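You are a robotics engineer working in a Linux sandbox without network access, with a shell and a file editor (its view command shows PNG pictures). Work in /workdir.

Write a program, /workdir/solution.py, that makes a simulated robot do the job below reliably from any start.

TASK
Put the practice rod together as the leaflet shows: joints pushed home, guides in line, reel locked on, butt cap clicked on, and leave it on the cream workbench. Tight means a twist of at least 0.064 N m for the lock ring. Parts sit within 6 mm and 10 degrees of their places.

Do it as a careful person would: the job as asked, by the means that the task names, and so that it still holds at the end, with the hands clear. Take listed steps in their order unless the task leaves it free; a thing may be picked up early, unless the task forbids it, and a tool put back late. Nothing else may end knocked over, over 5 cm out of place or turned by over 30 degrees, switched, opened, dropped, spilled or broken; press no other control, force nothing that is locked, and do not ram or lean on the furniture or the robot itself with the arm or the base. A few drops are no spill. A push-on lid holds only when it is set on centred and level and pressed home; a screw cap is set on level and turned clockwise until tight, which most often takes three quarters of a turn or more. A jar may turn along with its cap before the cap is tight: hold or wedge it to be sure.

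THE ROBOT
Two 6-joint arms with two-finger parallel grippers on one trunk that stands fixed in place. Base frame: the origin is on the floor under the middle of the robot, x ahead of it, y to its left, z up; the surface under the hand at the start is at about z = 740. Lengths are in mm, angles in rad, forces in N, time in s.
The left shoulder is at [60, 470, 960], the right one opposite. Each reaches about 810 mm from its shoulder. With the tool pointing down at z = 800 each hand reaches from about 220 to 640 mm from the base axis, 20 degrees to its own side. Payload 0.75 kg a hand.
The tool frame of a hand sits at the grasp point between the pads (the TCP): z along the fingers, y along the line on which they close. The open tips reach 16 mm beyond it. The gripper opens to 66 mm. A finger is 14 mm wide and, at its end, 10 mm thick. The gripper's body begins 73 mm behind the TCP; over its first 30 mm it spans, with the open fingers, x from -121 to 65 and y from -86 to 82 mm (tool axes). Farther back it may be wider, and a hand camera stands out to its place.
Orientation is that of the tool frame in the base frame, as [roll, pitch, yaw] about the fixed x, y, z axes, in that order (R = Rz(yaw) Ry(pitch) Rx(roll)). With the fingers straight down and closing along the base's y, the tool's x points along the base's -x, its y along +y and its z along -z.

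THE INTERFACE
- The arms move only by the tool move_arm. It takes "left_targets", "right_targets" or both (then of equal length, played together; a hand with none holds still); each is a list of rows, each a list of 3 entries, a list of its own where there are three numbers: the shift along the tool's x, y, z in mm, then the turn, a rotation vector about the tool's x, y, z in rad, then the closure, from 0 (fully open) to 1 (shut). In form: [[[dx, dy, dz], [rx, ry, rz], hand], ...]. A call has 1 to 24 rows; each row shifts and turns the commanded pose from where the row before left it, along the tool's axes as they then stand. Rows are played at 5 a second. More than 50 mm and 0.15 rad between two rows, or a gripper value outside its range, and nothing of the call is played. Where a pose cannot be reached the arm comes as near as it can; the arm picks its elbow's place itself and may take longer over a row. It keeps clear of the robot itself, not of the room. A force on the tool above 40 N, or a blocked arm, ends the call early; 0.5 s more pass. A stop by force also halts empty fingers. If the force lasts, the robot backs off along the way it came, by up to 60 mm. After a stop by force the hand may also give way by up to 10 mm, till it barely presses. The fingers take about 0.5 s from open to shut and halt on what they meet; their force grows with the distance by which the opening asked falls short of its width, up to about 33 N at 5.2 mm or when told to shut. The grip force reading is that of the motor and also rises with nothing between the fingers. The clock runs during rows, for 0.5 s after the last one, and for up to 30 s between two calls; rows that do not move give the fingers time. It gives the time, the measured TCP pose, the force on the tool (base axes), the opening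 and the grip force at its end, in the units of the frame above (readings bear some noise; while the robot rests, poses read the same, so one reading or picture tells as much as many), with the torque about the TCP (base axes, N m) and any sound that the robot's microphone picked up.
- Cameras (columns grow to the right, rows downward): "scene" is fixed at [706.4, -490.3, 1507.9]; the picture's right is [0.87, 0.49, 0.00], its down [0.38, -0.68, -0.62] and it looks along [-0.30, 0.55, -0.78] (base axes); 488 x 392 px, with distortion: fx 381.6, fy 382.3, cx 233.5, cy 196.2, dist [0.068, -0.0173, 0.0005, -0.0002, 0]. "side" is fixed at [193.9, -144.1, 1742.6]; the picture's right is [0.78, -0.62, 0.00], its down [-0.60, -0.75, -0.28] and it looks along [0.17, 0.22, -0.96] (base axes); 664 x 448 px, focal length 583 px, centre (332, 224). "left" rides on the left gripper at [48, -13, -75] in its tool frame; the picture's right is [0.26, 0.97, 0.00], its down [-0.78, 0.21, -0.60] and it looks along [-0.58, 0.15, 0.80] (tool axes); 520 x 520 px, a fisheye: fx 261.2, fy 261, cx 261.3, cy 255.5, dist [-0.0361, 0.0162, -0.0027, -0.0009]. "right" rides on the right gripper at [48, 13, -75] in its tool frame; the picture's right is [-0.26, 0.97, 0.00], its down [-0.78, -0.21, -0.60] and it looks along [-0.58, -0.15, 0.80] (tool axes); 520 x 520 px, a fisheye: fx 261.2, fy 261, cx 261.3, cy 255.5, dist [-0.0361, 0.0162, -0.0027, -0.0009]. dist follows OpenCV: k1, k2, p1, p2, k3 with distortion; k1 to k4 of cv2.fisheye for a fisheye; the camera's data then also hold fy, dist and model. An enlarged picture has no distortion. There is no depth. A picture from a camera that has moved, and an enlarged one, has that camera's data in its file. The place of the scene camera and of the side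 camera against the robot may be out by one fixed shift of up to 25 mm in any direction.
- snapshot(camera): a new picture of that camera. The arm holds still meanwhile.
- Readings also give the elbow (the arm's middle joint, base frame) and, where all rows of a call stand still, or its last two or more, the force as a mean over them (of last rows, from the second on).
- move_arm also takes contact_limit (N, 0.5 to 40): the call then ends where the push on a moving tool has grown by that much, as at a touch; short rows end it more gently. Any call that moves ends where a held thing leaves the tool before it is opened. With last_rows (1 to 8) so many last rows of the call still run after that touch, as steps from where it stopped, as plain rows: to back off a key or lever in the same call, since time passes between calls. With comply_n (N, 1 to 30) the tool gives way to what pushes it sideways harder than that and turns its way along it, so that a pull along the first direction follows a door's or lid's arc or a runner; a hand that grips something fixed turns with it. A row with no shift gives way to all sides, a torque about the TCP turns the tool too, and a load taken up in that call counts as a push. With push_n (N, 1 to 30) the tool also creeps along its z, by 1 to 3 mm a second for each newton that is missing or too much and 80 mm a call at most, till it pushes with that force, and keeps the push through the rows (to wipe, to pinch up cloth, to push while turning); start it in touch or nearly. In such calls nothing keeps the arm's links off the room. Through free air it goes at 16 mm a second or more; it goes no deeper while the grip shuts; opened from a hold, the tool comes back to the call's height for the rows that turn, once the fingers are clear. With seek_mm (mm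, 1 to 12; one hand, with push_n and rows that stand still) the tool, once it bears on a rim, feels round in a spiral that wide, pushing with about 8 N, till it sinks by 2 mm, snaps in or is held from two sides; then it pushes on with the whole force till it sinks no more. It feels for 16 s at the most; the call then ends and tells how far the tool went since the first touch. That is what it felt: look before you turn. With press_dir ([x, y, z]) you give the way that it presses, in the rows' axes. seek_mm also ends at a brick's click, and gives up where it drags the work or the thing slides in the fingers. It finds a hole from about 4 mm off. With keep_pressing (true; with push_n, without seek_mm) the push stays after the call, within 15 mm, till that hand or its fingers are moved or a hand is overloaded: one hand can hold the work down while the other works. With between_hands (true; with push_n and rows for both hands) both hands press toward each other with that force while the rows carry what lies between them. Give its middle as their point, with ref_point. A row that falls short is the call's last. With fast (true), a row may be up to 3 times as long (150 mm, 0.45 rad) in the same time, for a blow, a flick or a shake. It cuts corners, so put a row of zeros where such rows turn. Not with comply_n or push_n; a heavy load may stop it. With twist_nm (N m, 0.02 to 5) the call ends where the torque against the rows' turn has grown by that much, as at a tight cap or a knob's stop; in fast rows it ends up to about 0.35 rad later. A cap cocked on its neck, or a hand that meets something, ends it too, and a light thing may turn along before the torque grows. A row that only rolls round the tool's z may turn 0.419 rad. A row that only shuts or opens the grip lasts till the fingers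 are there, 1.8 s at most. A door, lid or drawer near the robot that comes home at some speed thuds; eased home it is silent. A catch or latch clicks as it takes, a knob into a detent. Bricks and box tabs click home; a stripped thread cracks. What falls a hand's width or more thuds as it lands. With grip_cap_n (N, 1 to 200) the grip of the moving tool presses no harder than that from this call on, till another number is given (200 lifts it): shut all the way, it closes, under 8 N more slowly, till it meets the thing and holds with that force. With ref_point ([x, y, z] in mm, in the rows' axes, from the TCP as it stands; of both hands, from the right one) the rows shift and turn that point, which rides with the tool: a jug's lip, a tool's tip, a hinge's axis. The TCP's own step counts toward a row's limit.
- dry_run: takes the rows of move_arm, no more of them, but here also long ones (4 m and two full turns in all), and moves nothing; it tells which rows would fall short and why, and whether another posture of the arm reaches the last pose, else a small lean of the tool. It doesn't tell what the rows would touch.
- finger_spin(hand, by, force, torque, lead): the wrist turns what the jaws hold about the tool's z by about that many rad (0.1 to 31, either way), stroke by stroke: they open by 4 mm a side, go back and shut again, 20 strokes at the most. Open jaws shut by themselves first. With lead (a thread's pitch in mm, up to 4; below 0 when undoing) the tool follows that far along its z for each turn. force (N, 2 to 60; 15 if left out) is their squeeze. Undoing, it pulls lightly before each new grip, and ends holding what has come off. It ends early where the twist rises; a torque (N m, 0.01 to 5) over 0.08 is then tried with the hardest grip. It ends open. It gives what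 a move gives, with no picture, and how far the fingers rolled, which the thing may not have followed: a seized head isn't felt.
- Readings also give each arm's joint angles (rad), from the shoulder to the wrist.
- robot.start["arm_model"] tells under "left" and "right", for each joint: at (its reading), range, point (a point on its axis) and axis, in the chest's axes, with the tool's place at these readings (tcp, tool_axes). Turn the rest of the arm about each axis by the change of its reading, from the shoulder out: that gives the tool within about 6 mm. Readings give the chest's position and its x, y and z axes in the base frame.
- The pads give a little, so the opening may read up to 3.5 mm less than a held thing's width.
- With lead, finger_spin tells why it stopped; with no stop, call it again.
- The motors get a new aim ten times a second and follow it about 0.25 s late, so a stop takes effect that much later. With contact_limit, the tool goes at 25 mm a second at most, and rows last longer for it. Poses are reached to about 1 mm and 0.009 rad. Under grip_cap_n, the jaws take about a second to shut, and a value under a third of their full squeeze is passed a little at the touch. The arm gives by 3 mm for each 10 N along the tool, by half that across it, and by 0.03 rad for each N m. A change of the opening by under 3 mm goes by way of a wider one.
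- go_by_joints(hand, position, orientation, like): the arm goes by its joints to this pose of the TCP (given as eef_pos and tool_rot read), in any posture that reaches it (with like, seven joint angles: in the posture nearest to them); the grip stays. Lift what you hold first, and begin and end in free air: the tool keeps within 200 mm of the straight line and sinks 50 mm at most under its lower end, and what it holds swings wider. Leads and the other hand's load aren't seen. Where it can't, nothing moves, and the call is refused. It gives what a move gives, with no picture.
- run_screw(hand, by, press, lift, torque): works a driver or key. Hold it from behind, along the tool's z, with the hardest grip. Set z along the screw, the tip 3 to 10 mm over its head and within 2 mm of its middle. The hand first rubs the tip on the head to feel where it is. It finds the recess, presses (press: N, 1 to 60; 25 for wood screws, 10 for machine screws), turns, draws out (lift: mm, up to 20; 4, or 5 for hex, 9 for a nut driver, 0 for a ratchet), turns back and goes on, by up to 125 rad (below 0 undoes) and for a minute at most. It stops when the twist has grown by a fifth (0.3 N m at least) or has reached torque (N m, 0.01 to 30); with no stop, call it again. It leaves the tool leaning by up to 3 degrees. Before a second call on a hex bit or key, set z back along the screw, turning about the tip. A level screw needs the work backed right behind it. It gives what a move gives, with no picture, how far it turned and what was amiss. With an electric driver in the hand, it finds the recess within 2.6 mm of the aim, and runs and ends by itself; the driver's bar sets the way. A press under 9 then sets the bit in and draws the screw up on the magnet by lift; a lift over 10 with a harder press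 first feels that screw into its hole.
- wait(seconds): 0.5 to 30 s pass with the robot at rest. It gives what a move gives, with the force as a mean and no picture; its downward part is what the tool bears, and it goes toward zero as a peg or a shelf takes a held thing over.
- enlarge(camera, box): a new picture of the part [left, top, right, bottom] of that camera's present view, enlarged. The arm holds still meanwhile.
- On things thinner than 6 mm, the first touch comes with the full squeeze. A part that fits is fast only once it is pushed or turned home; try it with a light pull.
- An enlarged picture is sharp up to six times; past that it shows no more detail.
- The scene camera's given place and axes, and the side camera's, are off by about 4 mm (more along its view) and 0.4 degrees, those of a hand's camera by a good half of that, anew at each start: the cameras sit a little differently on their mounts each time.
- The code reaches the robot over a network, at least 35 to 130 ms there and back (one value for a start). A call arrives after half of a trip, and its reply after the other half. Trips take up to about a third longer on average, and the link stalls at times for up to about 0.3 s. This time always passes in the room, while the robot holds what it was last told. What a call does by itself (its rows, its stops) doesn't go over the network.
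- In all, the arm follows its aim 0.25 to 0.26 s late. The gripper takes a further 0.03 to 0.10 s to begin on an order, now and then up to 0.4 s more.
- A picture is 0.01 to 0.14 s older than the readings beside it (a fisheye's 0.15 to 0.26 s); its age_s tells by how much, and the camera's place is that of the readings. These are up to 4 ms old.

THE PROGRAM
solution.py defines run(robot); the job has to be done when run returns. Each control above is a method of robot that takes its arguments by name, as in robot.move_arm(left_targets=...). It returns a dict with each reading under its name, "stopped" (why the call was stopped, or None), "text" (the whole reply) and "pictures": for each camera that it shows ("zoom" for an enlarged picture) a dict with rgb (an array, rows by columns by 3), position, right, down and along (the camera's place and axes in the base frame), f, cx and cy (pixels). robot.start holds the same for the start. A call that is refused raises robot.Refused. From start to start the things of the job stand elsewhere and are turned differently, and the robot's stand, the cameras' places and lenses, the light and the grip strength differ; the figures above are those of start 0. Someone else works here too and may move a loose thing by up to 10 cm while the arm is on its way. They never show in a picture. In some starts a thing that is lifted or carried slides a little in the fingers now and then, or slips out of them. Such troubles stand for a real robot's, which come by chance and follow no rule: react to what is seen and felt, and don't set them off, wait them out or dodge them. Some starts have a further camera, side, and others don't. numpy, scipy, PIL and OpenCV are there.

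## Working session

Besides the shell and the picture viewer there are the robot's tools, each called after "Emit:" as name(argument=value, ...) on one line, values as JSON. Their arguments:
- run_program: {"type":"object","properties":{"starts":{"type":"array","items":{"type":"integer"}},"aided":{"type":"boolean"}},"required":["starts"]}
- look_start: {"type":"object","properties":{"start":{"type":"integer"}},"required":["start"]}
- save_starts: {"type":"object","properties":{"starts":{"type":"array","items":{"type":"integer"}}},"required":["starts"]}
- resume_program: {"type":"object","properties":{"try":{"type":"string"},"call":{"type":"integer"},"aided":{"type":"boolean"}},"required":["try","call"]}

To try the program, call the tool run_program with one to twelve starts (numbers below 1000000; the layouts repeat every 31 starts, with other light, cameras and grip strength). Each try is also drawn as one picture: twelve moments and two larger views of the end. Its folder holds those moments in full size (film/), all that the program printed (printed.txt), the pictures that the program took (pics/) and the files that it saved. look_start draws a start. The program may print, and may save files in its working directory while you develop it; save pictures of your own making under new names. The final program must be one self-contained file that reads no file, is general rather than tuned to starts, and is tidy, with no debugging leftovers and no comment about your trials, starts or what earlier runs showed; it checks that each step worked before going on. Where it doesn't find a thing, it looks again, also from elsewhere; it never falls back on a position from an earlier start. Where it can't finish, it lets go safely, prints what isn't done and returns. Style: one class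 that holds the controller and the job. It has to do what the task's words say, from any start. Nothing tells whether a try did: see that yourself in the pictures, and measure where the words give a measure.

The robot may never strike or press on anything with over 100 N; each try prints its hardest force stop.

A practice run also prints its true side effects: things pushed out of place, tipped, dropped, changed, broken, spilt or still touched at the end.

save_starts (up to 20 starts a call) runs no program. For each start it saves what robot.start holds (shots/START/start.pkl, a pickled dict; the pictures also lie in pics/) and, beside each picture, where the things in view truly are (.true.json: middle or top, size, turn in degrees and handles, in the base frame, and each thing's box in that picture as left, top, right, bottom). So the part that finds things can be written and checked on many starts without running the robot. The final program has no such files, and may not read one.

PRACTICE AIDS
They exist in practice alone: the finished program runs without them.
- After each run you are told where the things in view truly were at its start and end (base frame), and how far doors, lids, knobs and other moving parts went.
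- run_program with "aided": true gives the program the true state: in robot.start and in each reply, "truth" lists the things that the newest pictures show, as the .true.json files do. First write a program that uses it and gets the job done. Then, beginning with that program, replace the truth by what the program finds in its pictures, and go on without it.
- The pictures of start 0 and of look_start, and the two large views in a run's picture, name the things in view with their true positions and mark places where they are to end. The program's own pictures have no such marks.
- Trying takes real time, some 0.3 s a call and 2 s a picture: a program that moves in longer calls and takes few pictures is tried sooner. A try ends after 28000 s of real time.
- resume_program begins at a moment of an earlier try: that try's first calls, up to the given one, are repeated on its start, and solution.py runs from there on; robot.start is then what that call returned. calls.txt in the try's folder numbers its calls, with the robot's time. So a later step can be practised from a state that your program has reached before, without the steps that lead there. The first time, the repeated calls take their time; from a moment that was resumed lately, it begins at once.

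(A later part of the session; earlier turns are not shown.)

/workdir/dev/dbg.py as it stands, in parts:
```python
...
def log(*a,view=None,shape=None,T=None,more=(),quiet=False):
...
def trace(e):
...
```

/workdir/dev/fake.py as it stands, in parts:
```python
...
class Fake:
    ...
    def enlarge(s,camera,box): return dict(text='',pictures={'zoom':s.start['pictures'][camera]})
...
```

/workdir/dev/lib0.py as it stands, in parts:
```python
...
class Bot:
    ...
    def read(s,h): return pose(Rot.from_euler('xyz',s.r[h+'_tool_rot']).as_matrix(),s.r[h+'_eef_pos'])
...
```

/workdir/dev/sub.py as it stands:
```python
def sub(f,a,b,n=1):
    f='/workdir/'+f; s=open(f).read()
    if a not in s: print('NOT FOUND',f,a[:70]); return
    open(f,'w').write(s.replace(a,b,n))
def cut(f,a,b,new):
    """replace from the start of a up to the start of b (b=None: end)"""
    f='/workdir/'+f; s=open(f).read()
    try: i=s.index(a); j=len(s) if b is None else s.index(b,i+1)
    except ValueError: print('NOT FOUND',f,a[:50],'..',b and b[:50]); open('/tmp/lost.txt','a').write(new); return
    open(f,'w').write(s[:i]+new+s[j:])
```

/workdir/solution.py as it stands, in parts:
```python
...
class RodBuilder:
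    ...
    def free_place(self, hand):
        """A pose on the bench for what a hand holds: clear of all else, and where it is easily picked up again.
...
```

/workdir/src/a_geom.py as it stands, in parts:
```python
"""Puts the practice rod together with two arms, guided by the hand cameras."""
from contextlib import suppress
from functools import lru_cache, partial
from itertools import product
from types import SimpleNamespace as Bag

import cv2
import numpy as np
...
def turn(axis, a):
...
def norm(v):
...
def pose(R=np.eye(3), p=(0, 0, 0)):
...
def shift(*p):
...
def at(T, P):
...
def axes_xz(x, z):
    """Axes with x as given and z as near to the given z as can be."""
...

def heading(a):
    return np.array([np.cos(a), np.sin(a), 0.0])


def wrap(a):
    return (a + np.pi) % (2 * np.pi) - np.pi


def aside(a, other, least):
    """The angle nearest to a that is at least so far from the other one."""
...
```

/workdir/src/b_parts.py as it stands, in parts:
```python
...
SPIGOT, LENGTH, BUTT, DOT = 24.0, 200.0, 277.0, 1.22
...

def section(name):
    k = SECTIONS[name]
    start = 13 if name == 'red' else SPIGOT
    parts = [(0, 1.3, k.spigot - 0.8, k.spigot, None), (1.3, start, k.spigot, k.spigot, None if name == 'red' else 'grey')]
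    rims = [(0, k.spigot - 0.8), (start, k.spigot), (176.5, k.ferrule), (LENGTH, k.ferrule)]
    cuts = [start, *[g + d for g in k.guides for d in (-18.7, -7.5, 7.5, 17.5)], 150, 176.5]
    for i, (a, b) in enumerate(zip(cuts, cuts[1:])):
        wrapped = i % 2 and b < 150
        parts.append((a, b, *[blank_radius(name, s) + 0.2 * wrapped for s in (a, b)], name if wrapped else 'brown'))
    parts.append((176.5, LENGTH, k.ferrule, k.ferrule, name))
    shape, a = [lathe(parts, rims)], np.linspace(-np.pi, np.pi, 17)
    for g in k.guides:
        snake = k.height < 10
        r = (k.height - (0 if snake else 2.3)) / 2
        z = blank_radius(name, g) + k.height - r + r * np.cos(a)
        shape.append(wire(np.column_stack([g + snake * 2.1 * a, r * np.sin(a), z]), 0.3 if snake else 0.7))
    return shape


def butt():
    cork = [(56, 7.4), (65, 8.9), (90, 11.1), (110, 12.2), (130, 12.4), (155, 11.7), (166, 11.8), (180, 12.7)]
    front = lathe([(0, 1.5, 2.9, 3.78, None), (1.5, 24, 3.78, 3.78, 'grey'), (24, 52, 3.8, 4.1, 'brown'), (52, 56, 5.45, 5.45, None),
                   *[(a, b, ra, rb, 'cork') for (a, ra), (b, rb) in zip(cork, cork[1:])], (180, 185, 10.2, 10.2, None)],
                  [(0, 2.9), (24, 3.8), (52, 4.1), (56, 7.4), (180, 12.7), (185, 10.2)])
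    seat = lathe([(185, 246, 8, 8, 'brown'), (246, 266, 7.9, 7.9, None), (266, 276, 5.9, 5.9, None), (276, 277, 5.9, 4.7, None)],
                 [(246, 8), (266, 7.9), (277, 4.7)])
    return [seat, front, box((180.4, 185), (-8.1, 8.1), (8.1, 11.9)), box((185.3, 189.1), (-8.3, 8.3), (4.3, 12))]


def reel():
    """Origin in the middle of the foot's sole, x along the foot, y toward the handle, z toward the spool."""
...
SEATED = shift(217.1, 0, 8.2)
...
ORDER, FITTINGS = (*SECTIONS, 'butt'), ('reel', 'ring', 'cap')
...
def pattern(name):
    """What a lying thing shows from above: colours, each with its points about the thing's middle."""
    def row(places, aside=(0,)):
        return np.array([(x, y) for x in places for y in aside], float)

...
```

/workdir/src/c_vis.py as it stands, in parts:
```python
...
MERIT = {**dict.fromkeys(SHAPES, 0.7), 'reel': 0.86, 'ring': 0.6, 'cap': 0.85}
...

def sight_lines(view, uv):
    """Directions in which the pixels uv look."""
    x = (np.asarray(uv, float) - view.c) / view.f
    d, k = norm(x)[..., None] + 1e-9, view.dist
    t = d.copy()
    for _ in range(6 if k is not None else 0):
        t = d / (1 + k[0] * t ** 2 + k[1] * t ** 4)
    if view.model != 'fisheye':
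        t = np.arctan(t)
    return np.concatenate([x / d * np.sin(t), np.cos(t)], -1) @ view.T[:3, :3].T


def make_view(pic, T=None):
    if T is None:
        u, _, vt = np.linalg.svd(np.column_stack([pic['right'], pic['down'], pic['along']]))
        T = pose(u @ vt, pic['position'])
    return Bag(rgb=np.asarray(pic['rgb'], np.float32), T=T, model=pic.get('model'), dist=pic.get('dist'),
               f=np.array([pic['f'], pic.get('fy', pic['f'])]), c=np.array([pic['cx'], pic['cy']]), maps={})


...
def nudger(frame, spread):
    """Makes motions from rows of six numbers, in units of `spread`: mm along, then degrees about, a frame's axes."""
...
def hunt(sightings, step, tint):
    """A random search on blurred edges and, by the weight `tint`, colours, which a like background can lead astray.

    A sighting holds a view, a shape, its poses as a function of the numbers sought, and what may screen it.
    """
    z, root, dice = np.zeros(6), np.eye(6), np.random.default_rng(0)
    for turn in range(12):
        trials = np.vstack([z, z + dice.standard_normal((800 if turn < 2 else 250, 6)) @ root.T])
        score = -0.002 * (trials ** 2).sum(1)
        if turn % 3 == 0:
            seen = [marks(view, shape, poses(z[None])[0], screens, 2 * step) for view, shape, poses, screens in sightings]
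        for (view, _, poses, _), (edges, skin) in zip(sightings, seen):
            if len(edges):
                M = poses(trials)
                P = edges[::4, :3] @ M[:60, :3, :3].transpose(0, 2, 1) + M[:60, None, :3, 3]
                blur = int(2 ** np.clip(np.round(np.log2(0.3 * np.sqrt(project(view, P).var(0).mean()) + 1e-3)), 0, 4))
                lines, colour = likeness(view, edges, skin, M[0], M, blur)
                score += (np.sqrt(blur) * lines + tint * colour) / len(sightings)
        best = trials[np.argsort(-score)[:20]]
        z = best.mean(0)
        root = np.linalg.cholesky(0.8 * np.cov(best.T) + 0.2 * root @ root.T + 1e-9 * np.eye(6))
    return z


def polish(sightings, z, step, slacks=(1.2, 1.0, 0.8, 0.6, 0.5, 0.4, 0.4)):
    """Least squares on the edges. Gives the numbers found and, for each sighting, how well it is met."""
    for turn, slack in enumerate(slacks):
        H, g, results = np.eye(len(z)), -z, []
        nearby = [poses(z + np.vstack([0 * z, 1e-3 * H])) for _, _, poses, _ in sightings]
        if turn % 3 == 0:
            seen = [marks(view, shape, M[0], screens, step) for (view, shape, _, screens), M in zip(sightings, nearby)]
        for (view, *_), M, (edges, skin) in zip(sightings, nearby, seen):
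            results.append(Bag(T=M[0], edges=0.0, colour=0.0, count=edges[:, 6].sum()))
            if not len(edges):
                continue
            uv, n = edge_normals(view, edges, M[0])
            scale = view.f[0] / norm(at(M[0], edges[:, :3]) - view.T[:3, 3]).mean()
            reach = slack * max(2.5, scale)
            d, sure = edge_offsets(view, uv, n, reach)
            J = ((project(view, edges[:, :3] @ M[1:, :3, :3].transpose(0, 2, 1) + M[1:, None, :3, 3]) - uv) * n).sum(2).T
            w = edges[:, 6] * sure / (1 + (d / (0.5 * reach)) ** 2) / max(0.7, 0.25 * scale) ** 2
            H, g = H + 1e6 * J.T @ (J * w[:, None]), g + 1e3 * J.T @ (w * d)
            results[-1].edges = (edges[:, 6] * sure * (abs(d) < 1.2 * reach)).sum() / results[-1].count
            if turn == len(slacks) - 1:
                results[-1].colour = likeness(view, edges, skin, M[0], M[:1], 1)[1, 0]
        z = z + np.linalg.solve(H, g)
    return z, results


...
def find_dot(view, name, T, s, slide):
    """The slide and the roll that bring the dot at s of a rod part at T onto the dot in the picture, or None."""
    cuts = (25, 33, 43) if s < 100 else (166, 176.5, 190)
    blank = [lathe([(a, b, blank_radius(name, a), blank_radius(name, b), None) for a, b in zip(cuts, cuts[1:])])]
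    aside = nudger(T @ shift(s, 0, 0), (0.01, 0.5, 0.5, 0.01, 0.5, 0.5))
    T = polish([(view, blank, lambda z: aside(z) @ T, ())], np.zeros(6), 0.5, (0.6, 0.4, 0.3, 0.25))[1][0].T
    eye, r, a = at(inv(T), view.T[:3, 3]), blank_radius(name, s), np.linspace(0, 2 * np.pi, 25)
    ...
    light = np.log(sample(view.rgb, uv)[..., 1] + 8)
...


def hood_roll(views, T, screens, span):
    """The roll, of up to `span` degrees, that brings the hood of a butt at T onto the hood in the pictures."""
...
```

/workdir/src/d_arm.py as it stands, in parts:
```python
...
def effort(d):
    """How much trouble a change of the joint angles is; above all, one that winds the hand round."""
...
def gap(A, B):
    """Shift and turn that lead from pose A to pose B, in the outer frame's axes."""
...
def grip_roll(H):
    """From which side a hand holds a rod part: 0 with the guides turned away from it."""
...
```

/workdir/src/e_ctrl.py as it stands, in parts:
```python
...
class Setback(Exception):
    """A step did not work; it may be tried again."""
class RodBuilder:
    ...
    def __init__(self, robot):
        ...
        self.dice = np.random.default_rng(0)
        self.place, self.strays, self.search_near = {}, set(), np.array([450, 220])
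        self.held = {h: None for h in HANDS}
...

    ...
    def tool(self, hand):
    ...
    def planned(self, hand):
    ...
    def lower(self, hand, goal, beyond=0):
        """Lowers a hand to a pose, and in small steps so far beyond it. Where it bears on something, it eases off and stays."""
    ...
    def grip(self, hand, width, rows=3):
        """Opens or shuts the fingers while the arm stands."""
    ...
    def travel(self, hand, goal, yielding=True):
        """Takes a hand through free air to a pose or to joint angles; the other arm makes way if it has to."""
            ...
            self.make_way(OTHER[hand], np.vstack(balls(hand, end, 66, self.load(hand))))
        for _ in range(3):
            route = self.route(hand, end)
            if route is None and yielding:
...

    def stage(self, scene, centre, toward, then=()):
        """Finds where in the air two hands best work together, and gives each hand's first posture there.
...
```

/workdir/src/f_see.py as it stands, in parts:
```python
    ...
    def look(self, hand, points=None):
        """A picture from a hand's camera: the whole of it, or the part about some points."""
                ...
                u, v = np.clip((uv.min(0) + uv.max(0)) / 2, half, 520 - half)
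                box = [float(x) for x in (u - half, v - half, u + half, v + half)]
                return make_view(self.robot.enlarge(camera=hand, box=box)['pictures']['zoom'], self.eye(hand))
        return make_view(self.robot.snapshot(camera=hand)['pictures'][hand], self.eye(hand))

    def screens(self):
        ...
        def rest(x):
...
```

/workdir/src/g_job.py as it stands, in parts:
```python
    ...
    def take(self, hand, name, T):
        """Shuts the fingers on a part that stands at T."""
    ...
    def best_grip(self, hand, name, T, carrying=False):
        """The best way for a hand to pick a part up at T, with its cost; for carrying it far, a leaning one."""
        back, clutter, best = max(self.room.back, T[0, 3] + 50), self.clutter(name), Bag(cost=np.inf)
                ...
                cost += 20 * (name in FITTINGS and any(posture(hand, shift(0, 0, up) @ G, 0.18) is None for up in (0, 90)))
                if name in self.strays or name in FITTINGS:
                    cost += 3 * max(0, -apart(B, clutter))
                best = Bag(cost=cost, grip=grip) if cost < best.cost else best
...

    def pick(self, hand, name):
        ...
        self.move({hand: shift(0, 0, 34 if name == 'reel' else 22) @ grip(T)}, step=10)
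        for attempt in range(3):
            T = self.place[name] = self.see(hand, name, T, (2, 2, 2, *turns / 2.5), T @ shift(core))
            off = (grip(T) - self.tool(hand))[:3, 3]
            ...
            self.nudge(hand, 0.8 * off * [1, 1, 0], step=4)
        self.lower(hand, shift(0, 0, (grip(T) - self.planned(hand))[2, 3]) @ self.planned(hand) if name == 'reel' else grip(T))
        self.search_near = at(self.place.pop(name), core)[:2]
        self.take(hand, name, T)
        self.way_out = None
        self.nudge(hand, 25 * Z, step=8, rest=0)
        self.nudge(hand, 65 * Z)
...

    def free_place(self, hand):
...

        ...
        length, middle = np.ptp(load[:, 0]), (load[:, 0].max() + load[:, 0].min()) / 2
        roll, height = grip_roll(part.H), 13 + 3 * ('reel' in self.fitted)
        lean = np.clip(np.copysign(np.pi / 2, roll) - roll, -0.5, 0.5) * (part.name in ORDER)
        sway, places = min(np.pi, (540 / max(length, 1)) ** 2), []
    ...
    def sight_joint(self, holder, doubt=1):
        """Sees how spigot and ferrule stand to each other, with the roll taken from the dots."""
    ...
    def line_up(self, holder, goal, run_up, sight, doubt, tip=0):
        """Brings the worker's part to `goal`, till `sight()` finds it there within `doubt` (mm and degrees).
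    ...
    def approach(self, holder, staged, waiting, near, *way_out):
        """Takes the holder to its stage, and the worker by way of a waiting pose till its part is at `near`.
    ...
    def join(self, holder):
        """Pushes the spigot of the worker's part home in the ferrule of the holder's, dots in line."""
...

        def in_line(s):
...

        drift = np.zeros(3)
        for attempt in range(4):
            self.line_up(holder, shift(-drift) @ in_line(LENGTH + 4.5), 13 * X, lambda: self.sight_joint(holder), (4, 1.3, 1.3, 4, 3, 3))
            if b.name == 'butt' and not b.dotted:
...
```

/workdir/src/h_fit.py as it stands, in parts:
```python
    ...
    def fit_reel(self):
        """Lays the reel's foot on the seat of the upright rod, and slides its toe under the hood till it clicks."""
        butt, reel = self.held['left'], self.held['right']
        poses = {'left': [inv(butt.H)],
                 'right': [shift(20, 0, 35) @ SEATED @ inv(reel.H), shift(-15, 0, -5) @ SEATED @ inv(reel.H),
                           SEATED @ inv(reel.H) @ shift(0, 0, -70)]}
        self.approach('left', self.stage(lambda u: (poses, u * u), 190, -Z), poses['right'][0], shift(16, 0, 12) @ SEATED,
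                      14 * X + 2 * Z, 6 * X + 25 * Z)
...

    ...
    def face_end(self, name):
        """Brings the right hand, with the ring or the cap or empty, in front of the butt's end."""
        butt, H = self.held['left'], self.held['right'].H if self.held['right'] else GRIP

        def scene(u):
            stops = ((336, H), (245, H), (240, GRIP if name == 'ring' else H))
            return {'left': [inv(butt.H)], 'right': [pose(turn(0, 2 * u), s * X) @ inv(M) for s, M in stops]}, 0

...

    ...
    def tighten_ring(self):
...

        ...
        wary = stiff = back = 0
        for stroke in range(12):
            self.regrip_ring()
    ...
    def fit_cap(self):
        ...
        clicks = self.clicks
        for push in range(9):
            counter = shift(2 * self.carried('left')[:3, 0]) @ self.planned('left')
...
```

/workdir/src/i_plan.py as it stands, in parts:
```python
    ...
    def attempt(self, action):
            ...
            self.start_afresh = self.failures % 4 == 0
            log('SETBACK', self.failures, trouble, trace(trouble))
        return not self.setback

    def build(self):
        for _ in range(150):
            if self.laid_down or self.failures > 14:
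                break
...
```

View /workdir/v/s1.png

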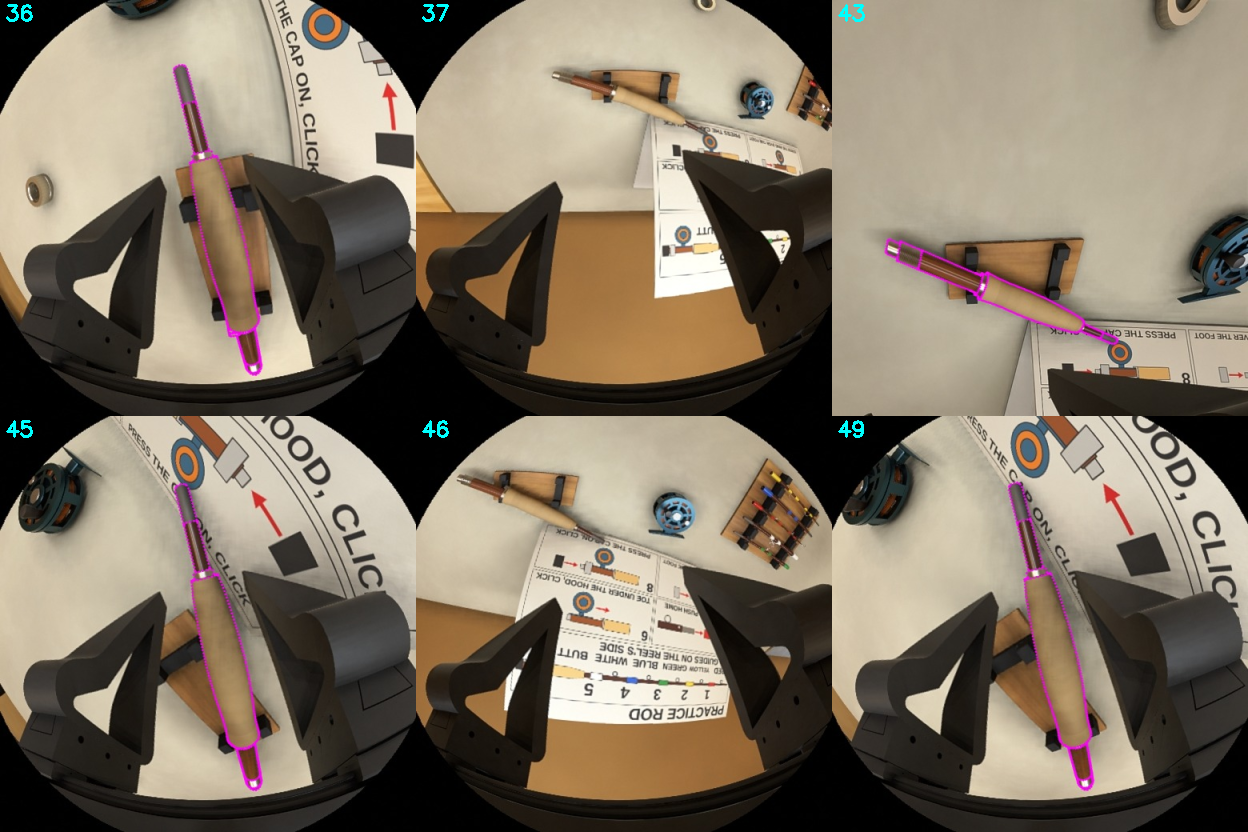

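```bash
cd /workdir/dev; cat > /tmp/ed.py <<'EOF'
from sub import *
sub('src/e_ctrl.py',"self.place, self.strays, self.search_near = {}, set(), np.array([450, 220])","self.place, self.strays, self.misses, self.search_near = {}, set(), [], np.array([450, 220])")
sub('src/g_job.py','''        """The best way for a hand to pick a part up at T, with its cost; for carrying it far, a leaning one."""''',
'''        """The best way for a hand to pick a part up at T, with its cost.

        For carrying it far, a leaning grip is preferred. One that has missed before is avoided.
        """''')
sub('src/g_job.py',"""                if name in self.strays or name in FITTINGS:
                    cost += 3""","""                cost += sum(80 * np.exp(-norm(gap(G, M) / np.repeat((20, 0.35), 3)) ** 2) for M in self.misses)
                if name in self.strays or name in FITTINGS:
                    cost += 3""")
sub('src/g_job.py',"""        self.lower(hand, shift(0, 0, (grip(T) - self.planned(hand))[2, 3]) @ self.planned(hand) if name == 'reel' else grip(T))
        self.search_near = at(self.place.pop(name), core)[:2]
        self.take(hand, name, T)
        self.way_out = None
""","""        self.misses.append(grip(T))
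        self.lower(hand, shift(0, 0, (grip(T) - self.planned(hand))[2, 3]) @ self.planned(hand) if name == 'reel' else grip(T))
        self.search_near = at(self.place.pop(name), core)[:2]
        if (self.tool(hand) - grip(T))[2, 3] > 13:
            raise Setback(f'something keeps the {hand} hand from the {name} part')
        self.take(hand, name, T)
        self.misses.pop()
        self.way_out = None
""")
sub('src/i_plan.py',"""            log('SETBACK', self.failures, trouble, trace(trouble))
""","""            print(f'Setback: {trouble}.')
            log('SETBACK', self.failures, trouble, trace(trouble))
""")
EOF
PYTHONPATH=. python3 /tmp/ed.py
grep -h "before closing" ../runs/04[789]_*/log.txt -B1 | grep lower | awk '{print $3}' | sort -n | tail -8 | tr '\n' ' '
cat > final.sh <<'EOF'
#!/bin/bash
cd /workdir; cat src/[a-m]_*.py | grep -vE '^\s*(log|watch|state|dump|keep)\(|^\s*for i, h in enumerate\(eyes\): log\(' > ${1:-solution.py}
python3 -c "import ast;ast.parse(open('${1:-solution.py}').read())"
EOF
chmod +x final.sh; ./final.sh /tmp/final.py; wc /tmp/final.py; grep -nE '\b(log|watch|state|dump|keep|trace)\(|S6' /tmp/final.py | grep -v "np.log" ; awk 'length>130{print FNR": "length}' /tmp/final.py | tr '\n' ' '; python3 -m pyflakes /tmp/final.py; python3 -m pylint --version; python3 -m pycodestyle --version
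```

```text
5.63 5.99 6.05 7.84 8.40 8.51 8.72 14.28   1997  13912 104219 /tmp/final.py
92:# Ranges of log(R/G), log(B/G) and log(brightest channel).
191: 133 201: 137 216: 134 236: 133 241: 134 746: 134 926: 131 1284: 137 1353: 139 1425: 132 1466: 140 1473: 138 1493: 132 1658: 131 1667: 137 1725: 131 1993: 136 
python3.13: No module named pyflakes
python3.13: No module named pylint
python3.13: No module named pycodestyle
```

```bash
cd /workdir/dev; cat > lint.py <<'EOF'
import ast,sys,builtins
src=open(sys.argv[1]).read(); t=ast.parse(src)
loads=[n.id for n in ast.walk(t) if isinstance(n,ast.Name) and isinstance(n.ctx,ast.Load)]
attrs=[n.attr for n in ast.walk(t) if isinstance(n,ast.Attribute) and isinstance(n.ctx,ast.Load)]
top=set()
for n in t.body:
    if isinstance(n,(ast.FunctionDef,ast.ClassDef)): top.add(n.name)
    elif isinstance(n,(ast.Import,ast.ImportFrom)): top|={(a.asname or a.name) for a in n.names}
    elif isinstance(n,ast.Assign): top|={m.id for x in n.targets for m in ast.walk(x) if isinstance(m,ast.Name) and isinstance(m.ctx,ast.Store)}
print('unused top',[x for x in top if x not in loads])
for c in t.body:
    if isinstance(c,ast.ClassDef):
        print('unused methods',[f.name for f in c.body if isinstance(f,ast.FunctionDef) and f.name not in attrs])
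print('unread attrs',{n.attr for n in ast.walk(t) if isinstance(n,ast.Attribute) and isinstance(n.ctx,ast.Store)}-set(attrs))
print('unread bag keys',{k.arg for n in ast.walk(t) if isinstance(n,ast.Call) and getattr(n.func,'id','')=='Bag' for k in n.keywords}-set(attrs))
fs=[n for n in t.body if isinstance(n,ast.FunctionDef)]+[f for c in t.body if isinstance(c,ast.ClassDef) for f in c.body if isinstance(f,ast.FunctionDef)]
for f in fs:
    st={n.id for n in ast.walk(f) if isinstance(n,ast.Name) and isinstance(n.ctx,ast.Store)}|{a.arg for n in ast.walk(f) if isinstance(n,ast.arguments) for a in n.args+n.kwonlyargs+[x for x in (n.vararg,n.kwarg) if x]}|{n.name for n in ast.walk(f) if isinstance(n,(ast.FunctionDef,ast.ExceptHandler)) and n is not f and n.name}
    ld={n.id for n in ast.walk(f) if isinstance(n,ast.Name) and isinstance(n.ctx,ast.Load)}
    if st-ld-{'_','self'}: print(f.name,'unused',st-ld-{'_','self'})
    if ld-st-top-set(dir(builtins)): print(f.name,'UNDEFINED',ld-st-top-set(dir(builtins)))
    if st&top: print(f.name,'shadows',st&top)
print('no docstring:',[f.name for f in fs if not ast.get_docstring(f) and f.end_lineno-f.lineno>7])
EOF
python3 lint.py /tmp/final.py
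```

```text
unused top ['run', 'heading', 'sight_lines']
unused methods []
unused methods ['__init__', 'fit_reel', 'fit_ring', 'fit_cap']
unread attrs set()
unread bag keys {None, 'u'}
pattern shadows {'aside'}
hunt shadows {'turn'}
polish shadows {'turn'}
find_dot shadows {'aside'}
look shadows {'box'}
pick unused {'attempt'}
join unused {'attempt'}
fit_reel shadows {'reel', 'butt'}
face_end shadows {'butt'}
thread_on unused {'attempt'}
tighten_ring unused {'stroke'}
fit_cap unused {'push'}
no docstring: ['section', '__init__', 'build']
```

```bash
cd /workdir/dev; for n in 191 201 216 236 241 746 926 1284 1353 1425 1466 1473 1493 1658 1667 1725 1993; do sed -n ${n}p /tmp/final.py; done; cat sub.py; grep -n "sight_lines\|heading(" *.py | cut -d: -f1 | sort -u | tr '\n' ' '
```

```text
    front = lathe([(0, 1.5, 2.9, 3.78, None), (1.5, 24, 3.78, 3.78, 'grey'), (24, 52, 3.8, 4.1, 'brown'), (52, 56, 5.45, 5.45, None),
    drum = lathe([(-17, -11.6, 19.9, 19.9, None), (-11, 13, 30.35, 30.35, None), (13, 13.8, 27, 27, None), (13.8, 18.9, 30, 30, 'teal')],
          'cap': [lathe([(0, 9, 11, 13.5, 'black'), (9, 16, 13.5, 13.5, 'black'), (16, 20, 13.5, 11, 'black')], [(0, 11), (20, 11)])]}
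        return [(name, row((82, 88, 94))), (name, row(wraps)), ('thing', row(range(-95, 76, 17))), ('brown', row((-66, 50, 60, 68)))]
        return [('brown', row((-106, -96, 58, 72, 86, 100))), ('cork', row(range(-60, 40, 16))), ('thing', row(range(-132, 135, 24))),
    places = places * (not by_middle) + [(120, s, tilt) for s in (110, 130, 150) for tilt in (-15, 0, 15)] * (stray or name == 'butt')
            self.note(self.robot.go_by_joints(hand=hand, position=T[:3, 3].tolist(), like=list(self.reply[hand + '_joint angles']),
        best = least_squares(misfit, np.r_[self.offset['left'], self.offset['right'], 0, 0, 0], loss='soft_l1', f_scale=2, x_scale='jac')
        if found.merit < min(0.7, MERIT[part.name]) - 0.17 or abs(off[1]) > 8 or norm(off) > 18 or self.width[hand] < 0.6 * part.width - 1:
        T = self.place[name] = T @ hood_roll([self.look(hand)], T, self.screens(), 180) if name == 'butt' and not self.fitted else T
                lie = pose(turn(1, -0.012 * (length > BUTT)) @ axes_xz(X, -Z) @ turn(0, -roll - min(1, share) * lean), (-middle, 0, height))
                inside = np.min([B[:, 0] - room.edge - 15, room.back - 30 - B[:, 0], room.left - B[:, 1], B[:, 1] - room.right] - B[:, 3])
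        self.travel(hand, min(ends, key=lambda q: effort(q - self.plan[hand]) - np.sign(q[4]) + self.dice.normal(0, self.failures)))
        self.approach(holder, self.stage(lambda u: (poses, u * u), LENGTH, -Z), poses[worker][0], shift(LENGTH + 11, 0, 0), 45 * X)
            self.line_up(holder, shift(-drift) @ in_line(LENGTH + 4.5), 13 * X, lambda: self.sight_joint(holder), (4, 1.3, 1.3, 4, 3, 3))
            self.line_up('left', shift(9, sideways, 1) @ SEATED, 13 * X + 3 * Z, self.sight_reel, (4, 0.8, 1.5, 2.5, 1.5, 3), -TOE)
        print(f'Not done: {"; ".join(undone)}. Last trouble: {reason}.' if undone else 'The rod is put together and lies on the bench.')
def sub(f,a,b,n=1):
    f='/workdir/'+f; s=open(f).read()
    if a not in s: print('NOT FOUND',f,a[:70]); return
    open(f,'w').write(s.replace(a,b,n))
def cut(f,a,b,new):
    """replace from the start of a up to the start of b (b=None: end)"""
    f='/workdir/'+f; s=open(f).read()
    try: i=s.index(a); j=len(s) if b is None else s.index(b,i+1)
    except ValueError: print('NOT FOUND',f,a[:50],'..',b and b[:50]); open('/tmp/lost.txt','a').write(new); return
    open(f,'w').write(s[:i]+new+s[j:])
e15.py e17.py e18.py fake.py t1.py t15.py t17.py t18.py t19.py t27.py t3.py t36.py 
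```

```bash
cd /workdir/dev; cat > /tmp/ed.py <<'EOF'
from sub import *
import re
A,B,C,D,E,F,G,H,I=['src/'+n for n in 'a_geom.py b_parts.py c_vis.py d_arm.py e_ctrl.py f_see.py g_job.py h_fit.py i_plan.py'.split()]
def move(f,a,b):
    s=open('/workdir/'+f).read(); i=s.index(a); j=s.index(b,i+1); t=s[i:j]
    open('/workdir/'+f,'w').write(s[:i]+s[j:]); open('/workdir/dev/dbg.py','a').write('\n'+t)
move(A,'def heading','def wrap'); move(C,'def sight_lines','def make_view')
sub(B,"""(24, 52, 3.8, 4.1, 'brown'), (52, 56, 5.45, 5.45, None),
                   *[(a, b, ra, rb, 'cork') for (a, ra), (b, rb) in zip(cork, cork[1:])], (180, 185, 10.2, 10.2, None)],""",
"""(24, 52, 3.8, 4.1, 'brown'),
                   (52, 56, 5.45, 5.45, None), *[(a, b, ra, rb, 'cork') for (a, ra), (b, rb) in zip(cork, cork[1:])],
                   (180, 185, 10.2, 10.2, None)],""")
sub(B,"(13, 13.8, 27, 27, None), (13.8,","(13, 13.8, 27, 27, None),\n                  (13.8,")
sub(B,"(16, 20, 13.5, 11, 'black')], [(0, 11)","(16, 20, 13.5, 11, 'black')],\n                        [(0, 11)")
sub(B,"('thing', row(range(-95, 76, 17))), ('brown'","('thing', row(range(-95, 76, 17))),\n                ('brown'")
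sub(B,"""16))), ('thing', row(range(-132, 135, 24))),
                ('plain',""","""16))),
                ('thing', row(range(-132, 135, 24))), ('plain',""")
sub(B,"""    def row(places, aside=(0,)):
        return np.array([(x, y) for x in places for y in aside], float)""","""    def row(xs, ys=(0,)):
        return np.array(list(product(xs, ys)), float)""")
sub(B,"def section(name):\n",'def section(name):\n    """The shape of a section: spigot, blank with its wraps, ferrule and guides."""\n')
sub(B,"def butt():\n",'def butt():\n    """The shape of the butt: reel seat, grip with spigot, and the two steps of the hood."""\n')
sub(C,"for turn in range(12):","for sweep in range(12):"); sub(C,"800 if turn < 2","800 if sweep < 2"); sub(C,"if turn % 3 == 0:","if sweep % 3 == 0:",2)
sub(C,"for turn, slack in","for sweep, slack in"); sub(C,"if turn == len(slacks)","if sweep == len(slacks)")
sub(C,"    aside = nudger(T @ shift(s, 0, 0)","    across = nudger(T @ shift(s, 0, 0)"); sub(C,"lambda z: aside(z) @ T","lambda z: across(z) @ T")
sub(D,"""    places = places * (not by_middle) + [(120, s, tilt) for s in (110, 130, 150) for tilt in (-15, 0, 15)] * (stray or name == 'butt')
""","""    middle = [(120, s, tilt) for s in (110, 130, 150) for tilt in (-15, 0, 15)]
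    places = places * (not by_middle) + middle * (stray or name == 'butt')
""")
sub(E,"""position=T[:3, 3].tolist(), like=list(self.reply[hand + '_joint angles']),
                                              orientation=Rotation.from_matrix(T[:3, :3]).as_euler('xyz').tolist()))""",
"""position=T[:3, 3].tolist(),
                                              orientation=Rotation.from_matrix(T[:3, :3]).as_euler('xyz').tolist(),
                                              like=list(self.reply[hand + '_joint angles'])))""")
sub(F,"""                box = [float(x) for x in (u - half, v - half, u + half, v + half)]
                return make_view(self.robot.enlarge(camera=hand, box=box)""","""                window = [float(x) for x in (u - half, v - half, u + half, v + half)]
                return make_view(self.robot.enlarge(camera=hand, box=window)""")
sub(F,"""        best = least_squares(misfit, np.r_[self.offset['left'], self.offset['right'], 0, 0, 0], loss""","""        guess = np.r_[self.offset['left'], self.offset['right'], 0, 0, 0]
        best = least_squares(misfit, guess, loss""")
sub(G,"""        if found.merit < min(0.7, MERIT[part.name]) - 0.17 or abs(off[1]) > 8 or norm(off) > 18 or self.width[hand] < 0.6 * part.width - 1:
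""","""        between_pads = abs(off[1]) <= 8 and norm(off) <= 18 and self.width[hand] >= 0.6 * part.width - 1
        if found.merit < min(0.7, MERIT[part.name]) - 0.17 or not between_pads:
""")
sub(G,"""        T = self.place[name] = T @ hood_roll([self.look(hand)], T, self.screens(), 180) if name == 'butt' and not self.fitted else T
""","""        if name == 'butt' and not self.fitted:
            T = T @ hood_roll([self.look(hand)], T, self.screens(), 180)
        self.place[name] = T
""")
sub(G,"for attempt in range(3):\n            T = self.place","for _ in range(3):\n            T = self.place")
sub(G,"for attempt in range(4):\n            self.line_up(holder","for _ in range(4):\n            self.line_up(holder")
sub(G,"""                lie = pose(turn(1, -0.012 * (length > BUTT)) @ axes_xz(X, -Z) @ turn(0, -roll - min(1, share) * lean), (-middle, 0, height))
""","""                lie = pose(flat @ turn(0, -roll - min(1, share) * lean), (-middle, 0, height))
""")
sub(G,"""        roll, height = grip_roll(part.H), 13 + 3 * ('reel' in self.fitted)
""","""        flat = turn(1, -0.012 * (length > BUTT)) @ axes_xz(X, -Z)
        roll, height = grip_roll(part.H), 13 + 3 * ('reel' in self.fitted)
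""")
sub(G,"""                inside = np.min([B[:, 0] - room.edge - 15, room.back - 30 - B[:, 0], room.left - B[:, 1], B[:, 1] - room.right] - B[:, 3])
                free = min(45, inside + 12, apart""","""                inside = [B[:, 0] - room.edge - 15, room.back - 30 - B[:, 0], room.left - B[:, 1], B[:, 1] - room.right]
                inside = np.min(inside - B[:, 3])
                free = min(45, inside + 12, apart""")
sub(G,"""        self.travel(hand, min(ends, key=lambda q: effort(q - self.plan[hand]) - np.sign(q[4]) + self.dice.normal(0, self.failures)))
""","""        end = min(ends, key=lambda q: effort(q - self.plan[hand]) - np.sign(q[4]) + self.dice.normal(0, self.failures))
        self.travel(hand, end)
""")
sub(G,"""        self.approach(holder, self.stage(lambda u: (poses, u * u), LENGTH, -Z), poses""","""        staged = self.stage(lambda u: (poses, u * u), LENGTH, -Z)
        self.approach(holder, staged, poses""")
sub(G,"""            self.line_up(holder, shift(-drift) @ in_line(LENGTH + 4.5), 13 * X, lambda: self.sight_joint(holder), (4, 1.3, 1.3, 4, 3, 3))
""","""            goal = shift(-drift) @ in_line(LENGTH + 4.5)
            self.line_up(holder, goal, 13 * X, partial(self.sight_joint, holder), (4, 1.3, 1.3, 4, 3, 3))
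""")
sub(H,"""            self.line_up('left', shift(9, sideways, 1) @ SEATED, 13""","""            goal = shift(9, sideways, 1) @ SEATED
            self.line_up('left', goal, 13""")
sub(H,"""        butt, reel = self.held['left'], self.held['right']
        poses = {'left': [inv(butt.H)],
                 'right': [shift(20, 0, 35) @ SEATED @ inv(reel.H), shift(-15, 0, -5) @ SEATED @ inv(reel.H),
                           SEATED @ inv(reel.H) @ shift(0, 0, -70)]}
""","""        seated = SEATED @ inv(self.held['right'].H)
        poses = {'left': [inv(self.held['left'].H)],
                 'right': [shift(20, 0, 35) @ seated, shift(-15, 0, -5) @ seated, seated @ shift(0, 0, -70)]}
""")
sub(H,"butt, H = self.held['left'], self.held['right'].H","rod, H = self.held['left'], self.held['right'].H"); sub(H,"{'left': [inv(butt.H)], 'right': [pose","{'left': [inv(rod.H)], 'right': [pose")
sub(H,"for attempt in range(4):\n            self.line_up('left', self.coaxial","for _ in range(4):\n            self.line_up('left', self.coaxial")
sub(H,"for stroke in range(12)","for _ in range(12)"); sub(H,"for push in range(9)","for _ in range(9)")
sub(I,"    def build(self):\n",'    def build(self):\n        """Works till the rod lies finished on the bench or a step has failed too often, and reports."""\n')
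sub(I,"""        print(f'Not done: {"; ".join(undone)}. Last trouble: {reason}.' if undone else 'The rod is put together and lies on the bench.')
""","""        if undone:
            print(f'Not done: {"; ".join(undone)}. Last trouble: {reason}.')
        else:
            print('The rod is put together and lies on the bench.')
""")
sub(A,'"""Puts the practice rod together with two arms, guided by the hand cameras."""\n','''"""Puts the practice rod together with two arms, guided by the hand cameras.

The arms first learn their errors by looking at the section rest. Then one hand holds the growing rod and the
other brings the next part: the sections from the tip down, the butt, the reel, the lock ring and the cap.
Parts are located by fitting their known shapes to the pictures. Poses are 4 x 4 matrices; lengths are in mm.
"""
''')
EOF
PYTHONPATH=. python3 /tmp/ed.py; ./final.sh /tmp/final.py; python3 lint.py /tmp/final.py; awk 'length>130{print FNR": "length}' /tmp/final.py | tr '\n' ' '; grep -nE "^\s*#" /tmp/final.py | cut -c1-150; ./mk.sh; (python3 fake.py 30 > /tmp/f1.txt 2>&1 &) ; TROUBLE=0.03 python3 fake.py 7 2>&1 | cut -c1-250; sleep 5; cut -c1-250 /tmp/f1.txt
```

```text
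unused top ['run']
unused methods []
unused methods ['__init__', 'fit_reel', 'fit_ring', 'fit_cap']
unread attrs set()
unread bag keys {None, 'u'}
no docstring: ['__init__']
25:# ---------------------------------------------------------------- geometry
91:# --------------------------------------------------------------- the parts
93:# Ranges of log(R/G), log(B/G) and log(brightest channel).
151:# A rod part's frame: origin at its thin end, x toward the butt, z toward the guides.
152:# Radii of spigot, blank (thin and thick end) and ferrule; places and height of the guides.
213:# Ring and cap have their origin in the mouth, with x toward the top.
225:# How the sections lie in their rest, whose origin is between the middles of their axes.
266:# ------------------------------------------------------------------ vision
268:# How good the fit of a thing's shape has to be.
646:# ---------------------------------------------------------------- the arms
839:# While a part is the rod's last: the grip in which the next one is fitted, and a spare grip for the other hand.
872:    # ------------------------------------------------------------- moving
987:    # ----------------------------------------------------------- planning
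1153:    # ------------------------------------------------------------- seeing
1239:    # -------------------------------------------------------- calibrating
1315:    # ------------------------------------------------------------ holding
1547:    # ------------------------------------------------------------ joining
1709:    # ------------------------------------------------------ reel, ring, cap
1905:    # ------------------------------------------------------------ the job
7 Setback: the yellow part has slipped in the left hand.
Setback: the white part has slipped in the left hand.
The rod is put together and lies on the b sim 807 cpu 160 st 2 2 1 3 2 1 4 1 3 2 5 4 6 4 5 1 2 6 1 10 look 9 picks lyellow:130 rbutt:0 lwhite:120 rbutt:10 rreel:15 rring:10 rcap:0 free -105 
    158.4  DROP yellow [453.43 -24.98] -0.19 
    158.4  SETBACK 1 the yellow part has slipped in the left hand check_hold < hand_over < step < attempt 
    407.6  DROP white [363.64 -46.57] -1.36 
    407.6  SETBACK 1 the white part has slipped in the left hand check_hold < approach < join < step < attempt 
    407.6  DROP butt [ 560.   -290.61] -1.39
30 ok sim 693 cpu 123 st 2 3 1 2 1 2 1 4 2 4 6 2 3 6 1 11 look 2 picks rbutt:5 rreel:46 rring:0 rcap:0 free -101
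```

```bash
cd /workdir; dev/final.sh; cp solution.py bak/solution_final1.py; cp -r src bak/src_final1
sed -n 1,30p solution.py; tail -32 solution.py; grep -cE "\blog\(" solution.py; grep -nE "\blog\(" solution.py | grep -v np.log
```

```text
"""Puts the practice rod together with two arms, guided by the hand cameras.

The arms first learn their errors by looking at the section rest. Then one hand holds the growing rod and the
other brings the next part: the sections from the tip down, the butt, the reel, the lock ring and the cap.
Parts are located by fitting their known shapes to the pictures. Poses are 4 x 4 matrices; lengths are in mm.
"""
from contextlib import suppress
from functools import lru_cache, partial
from itertools import product
from types import SimpleNamespace as Bag

import cv2
import numpy as np
from numpy.linalg import inv
from scipy.optimize import least_squares
from scipy.sparse.csgraph import dijkstra
from scipy.spatial import ConvexHull
from scipy.spatial.distance import cdist
from scipy.spatial.transform import Rotation

X, Y, Z = np.eye(3)
DEG = np.pi / 180


# ---------------------------------------------------------------- geometry

def rot(v):
    return Rotation.from_rotvec(v).as_matrix()


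            if self.setback:
                self.regroup()
            self.setback = None
            action()
        except (Setback, self.robot.Refused, ValueError, cv2.error) as trouble:
            self.setback, self.failures = str(trouble), self.failures + 1
            self.start_afresh = self.failures % 4 == 0
            print(f'Setback: {trouble}.')
        return not self.setback

    def build(self):
        """Works till the rod lies finished on the bench or a step has failed too often, and reports."""
        for _ in range(150):
            if self.laid_down or self.failures > 14:
                break
            before = self.calibrated, self.next_part()
            self.attempt(self.step)
            if before != (self.calibrated, self.next_part()):
                self.failures, self.start_afresh = 0, False
        reason = self.setback
        cleared = any(self.attempt(self.clear_hands) for _ in range(4))
        undone = [f'the {name} part is not fitted' for name in self.missing()] + [what for what, done in (
            ('the lock ring is not tight', self.locked), ('no finished rod lies on the bench', self.laid_down),
            ('the hands are not clear', cleared)) if not done]
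        if undone:
            print(f'Not done: {"; ".join(undone)}. Last trouble: {reason}.')
        else:
            print('The rod is put together and lies on the bench.')


def run(robot):
    RodBuilder(robot).build()
4
93:# Ranges of log(R/G), log(B/G) and log(brightest channel).
```

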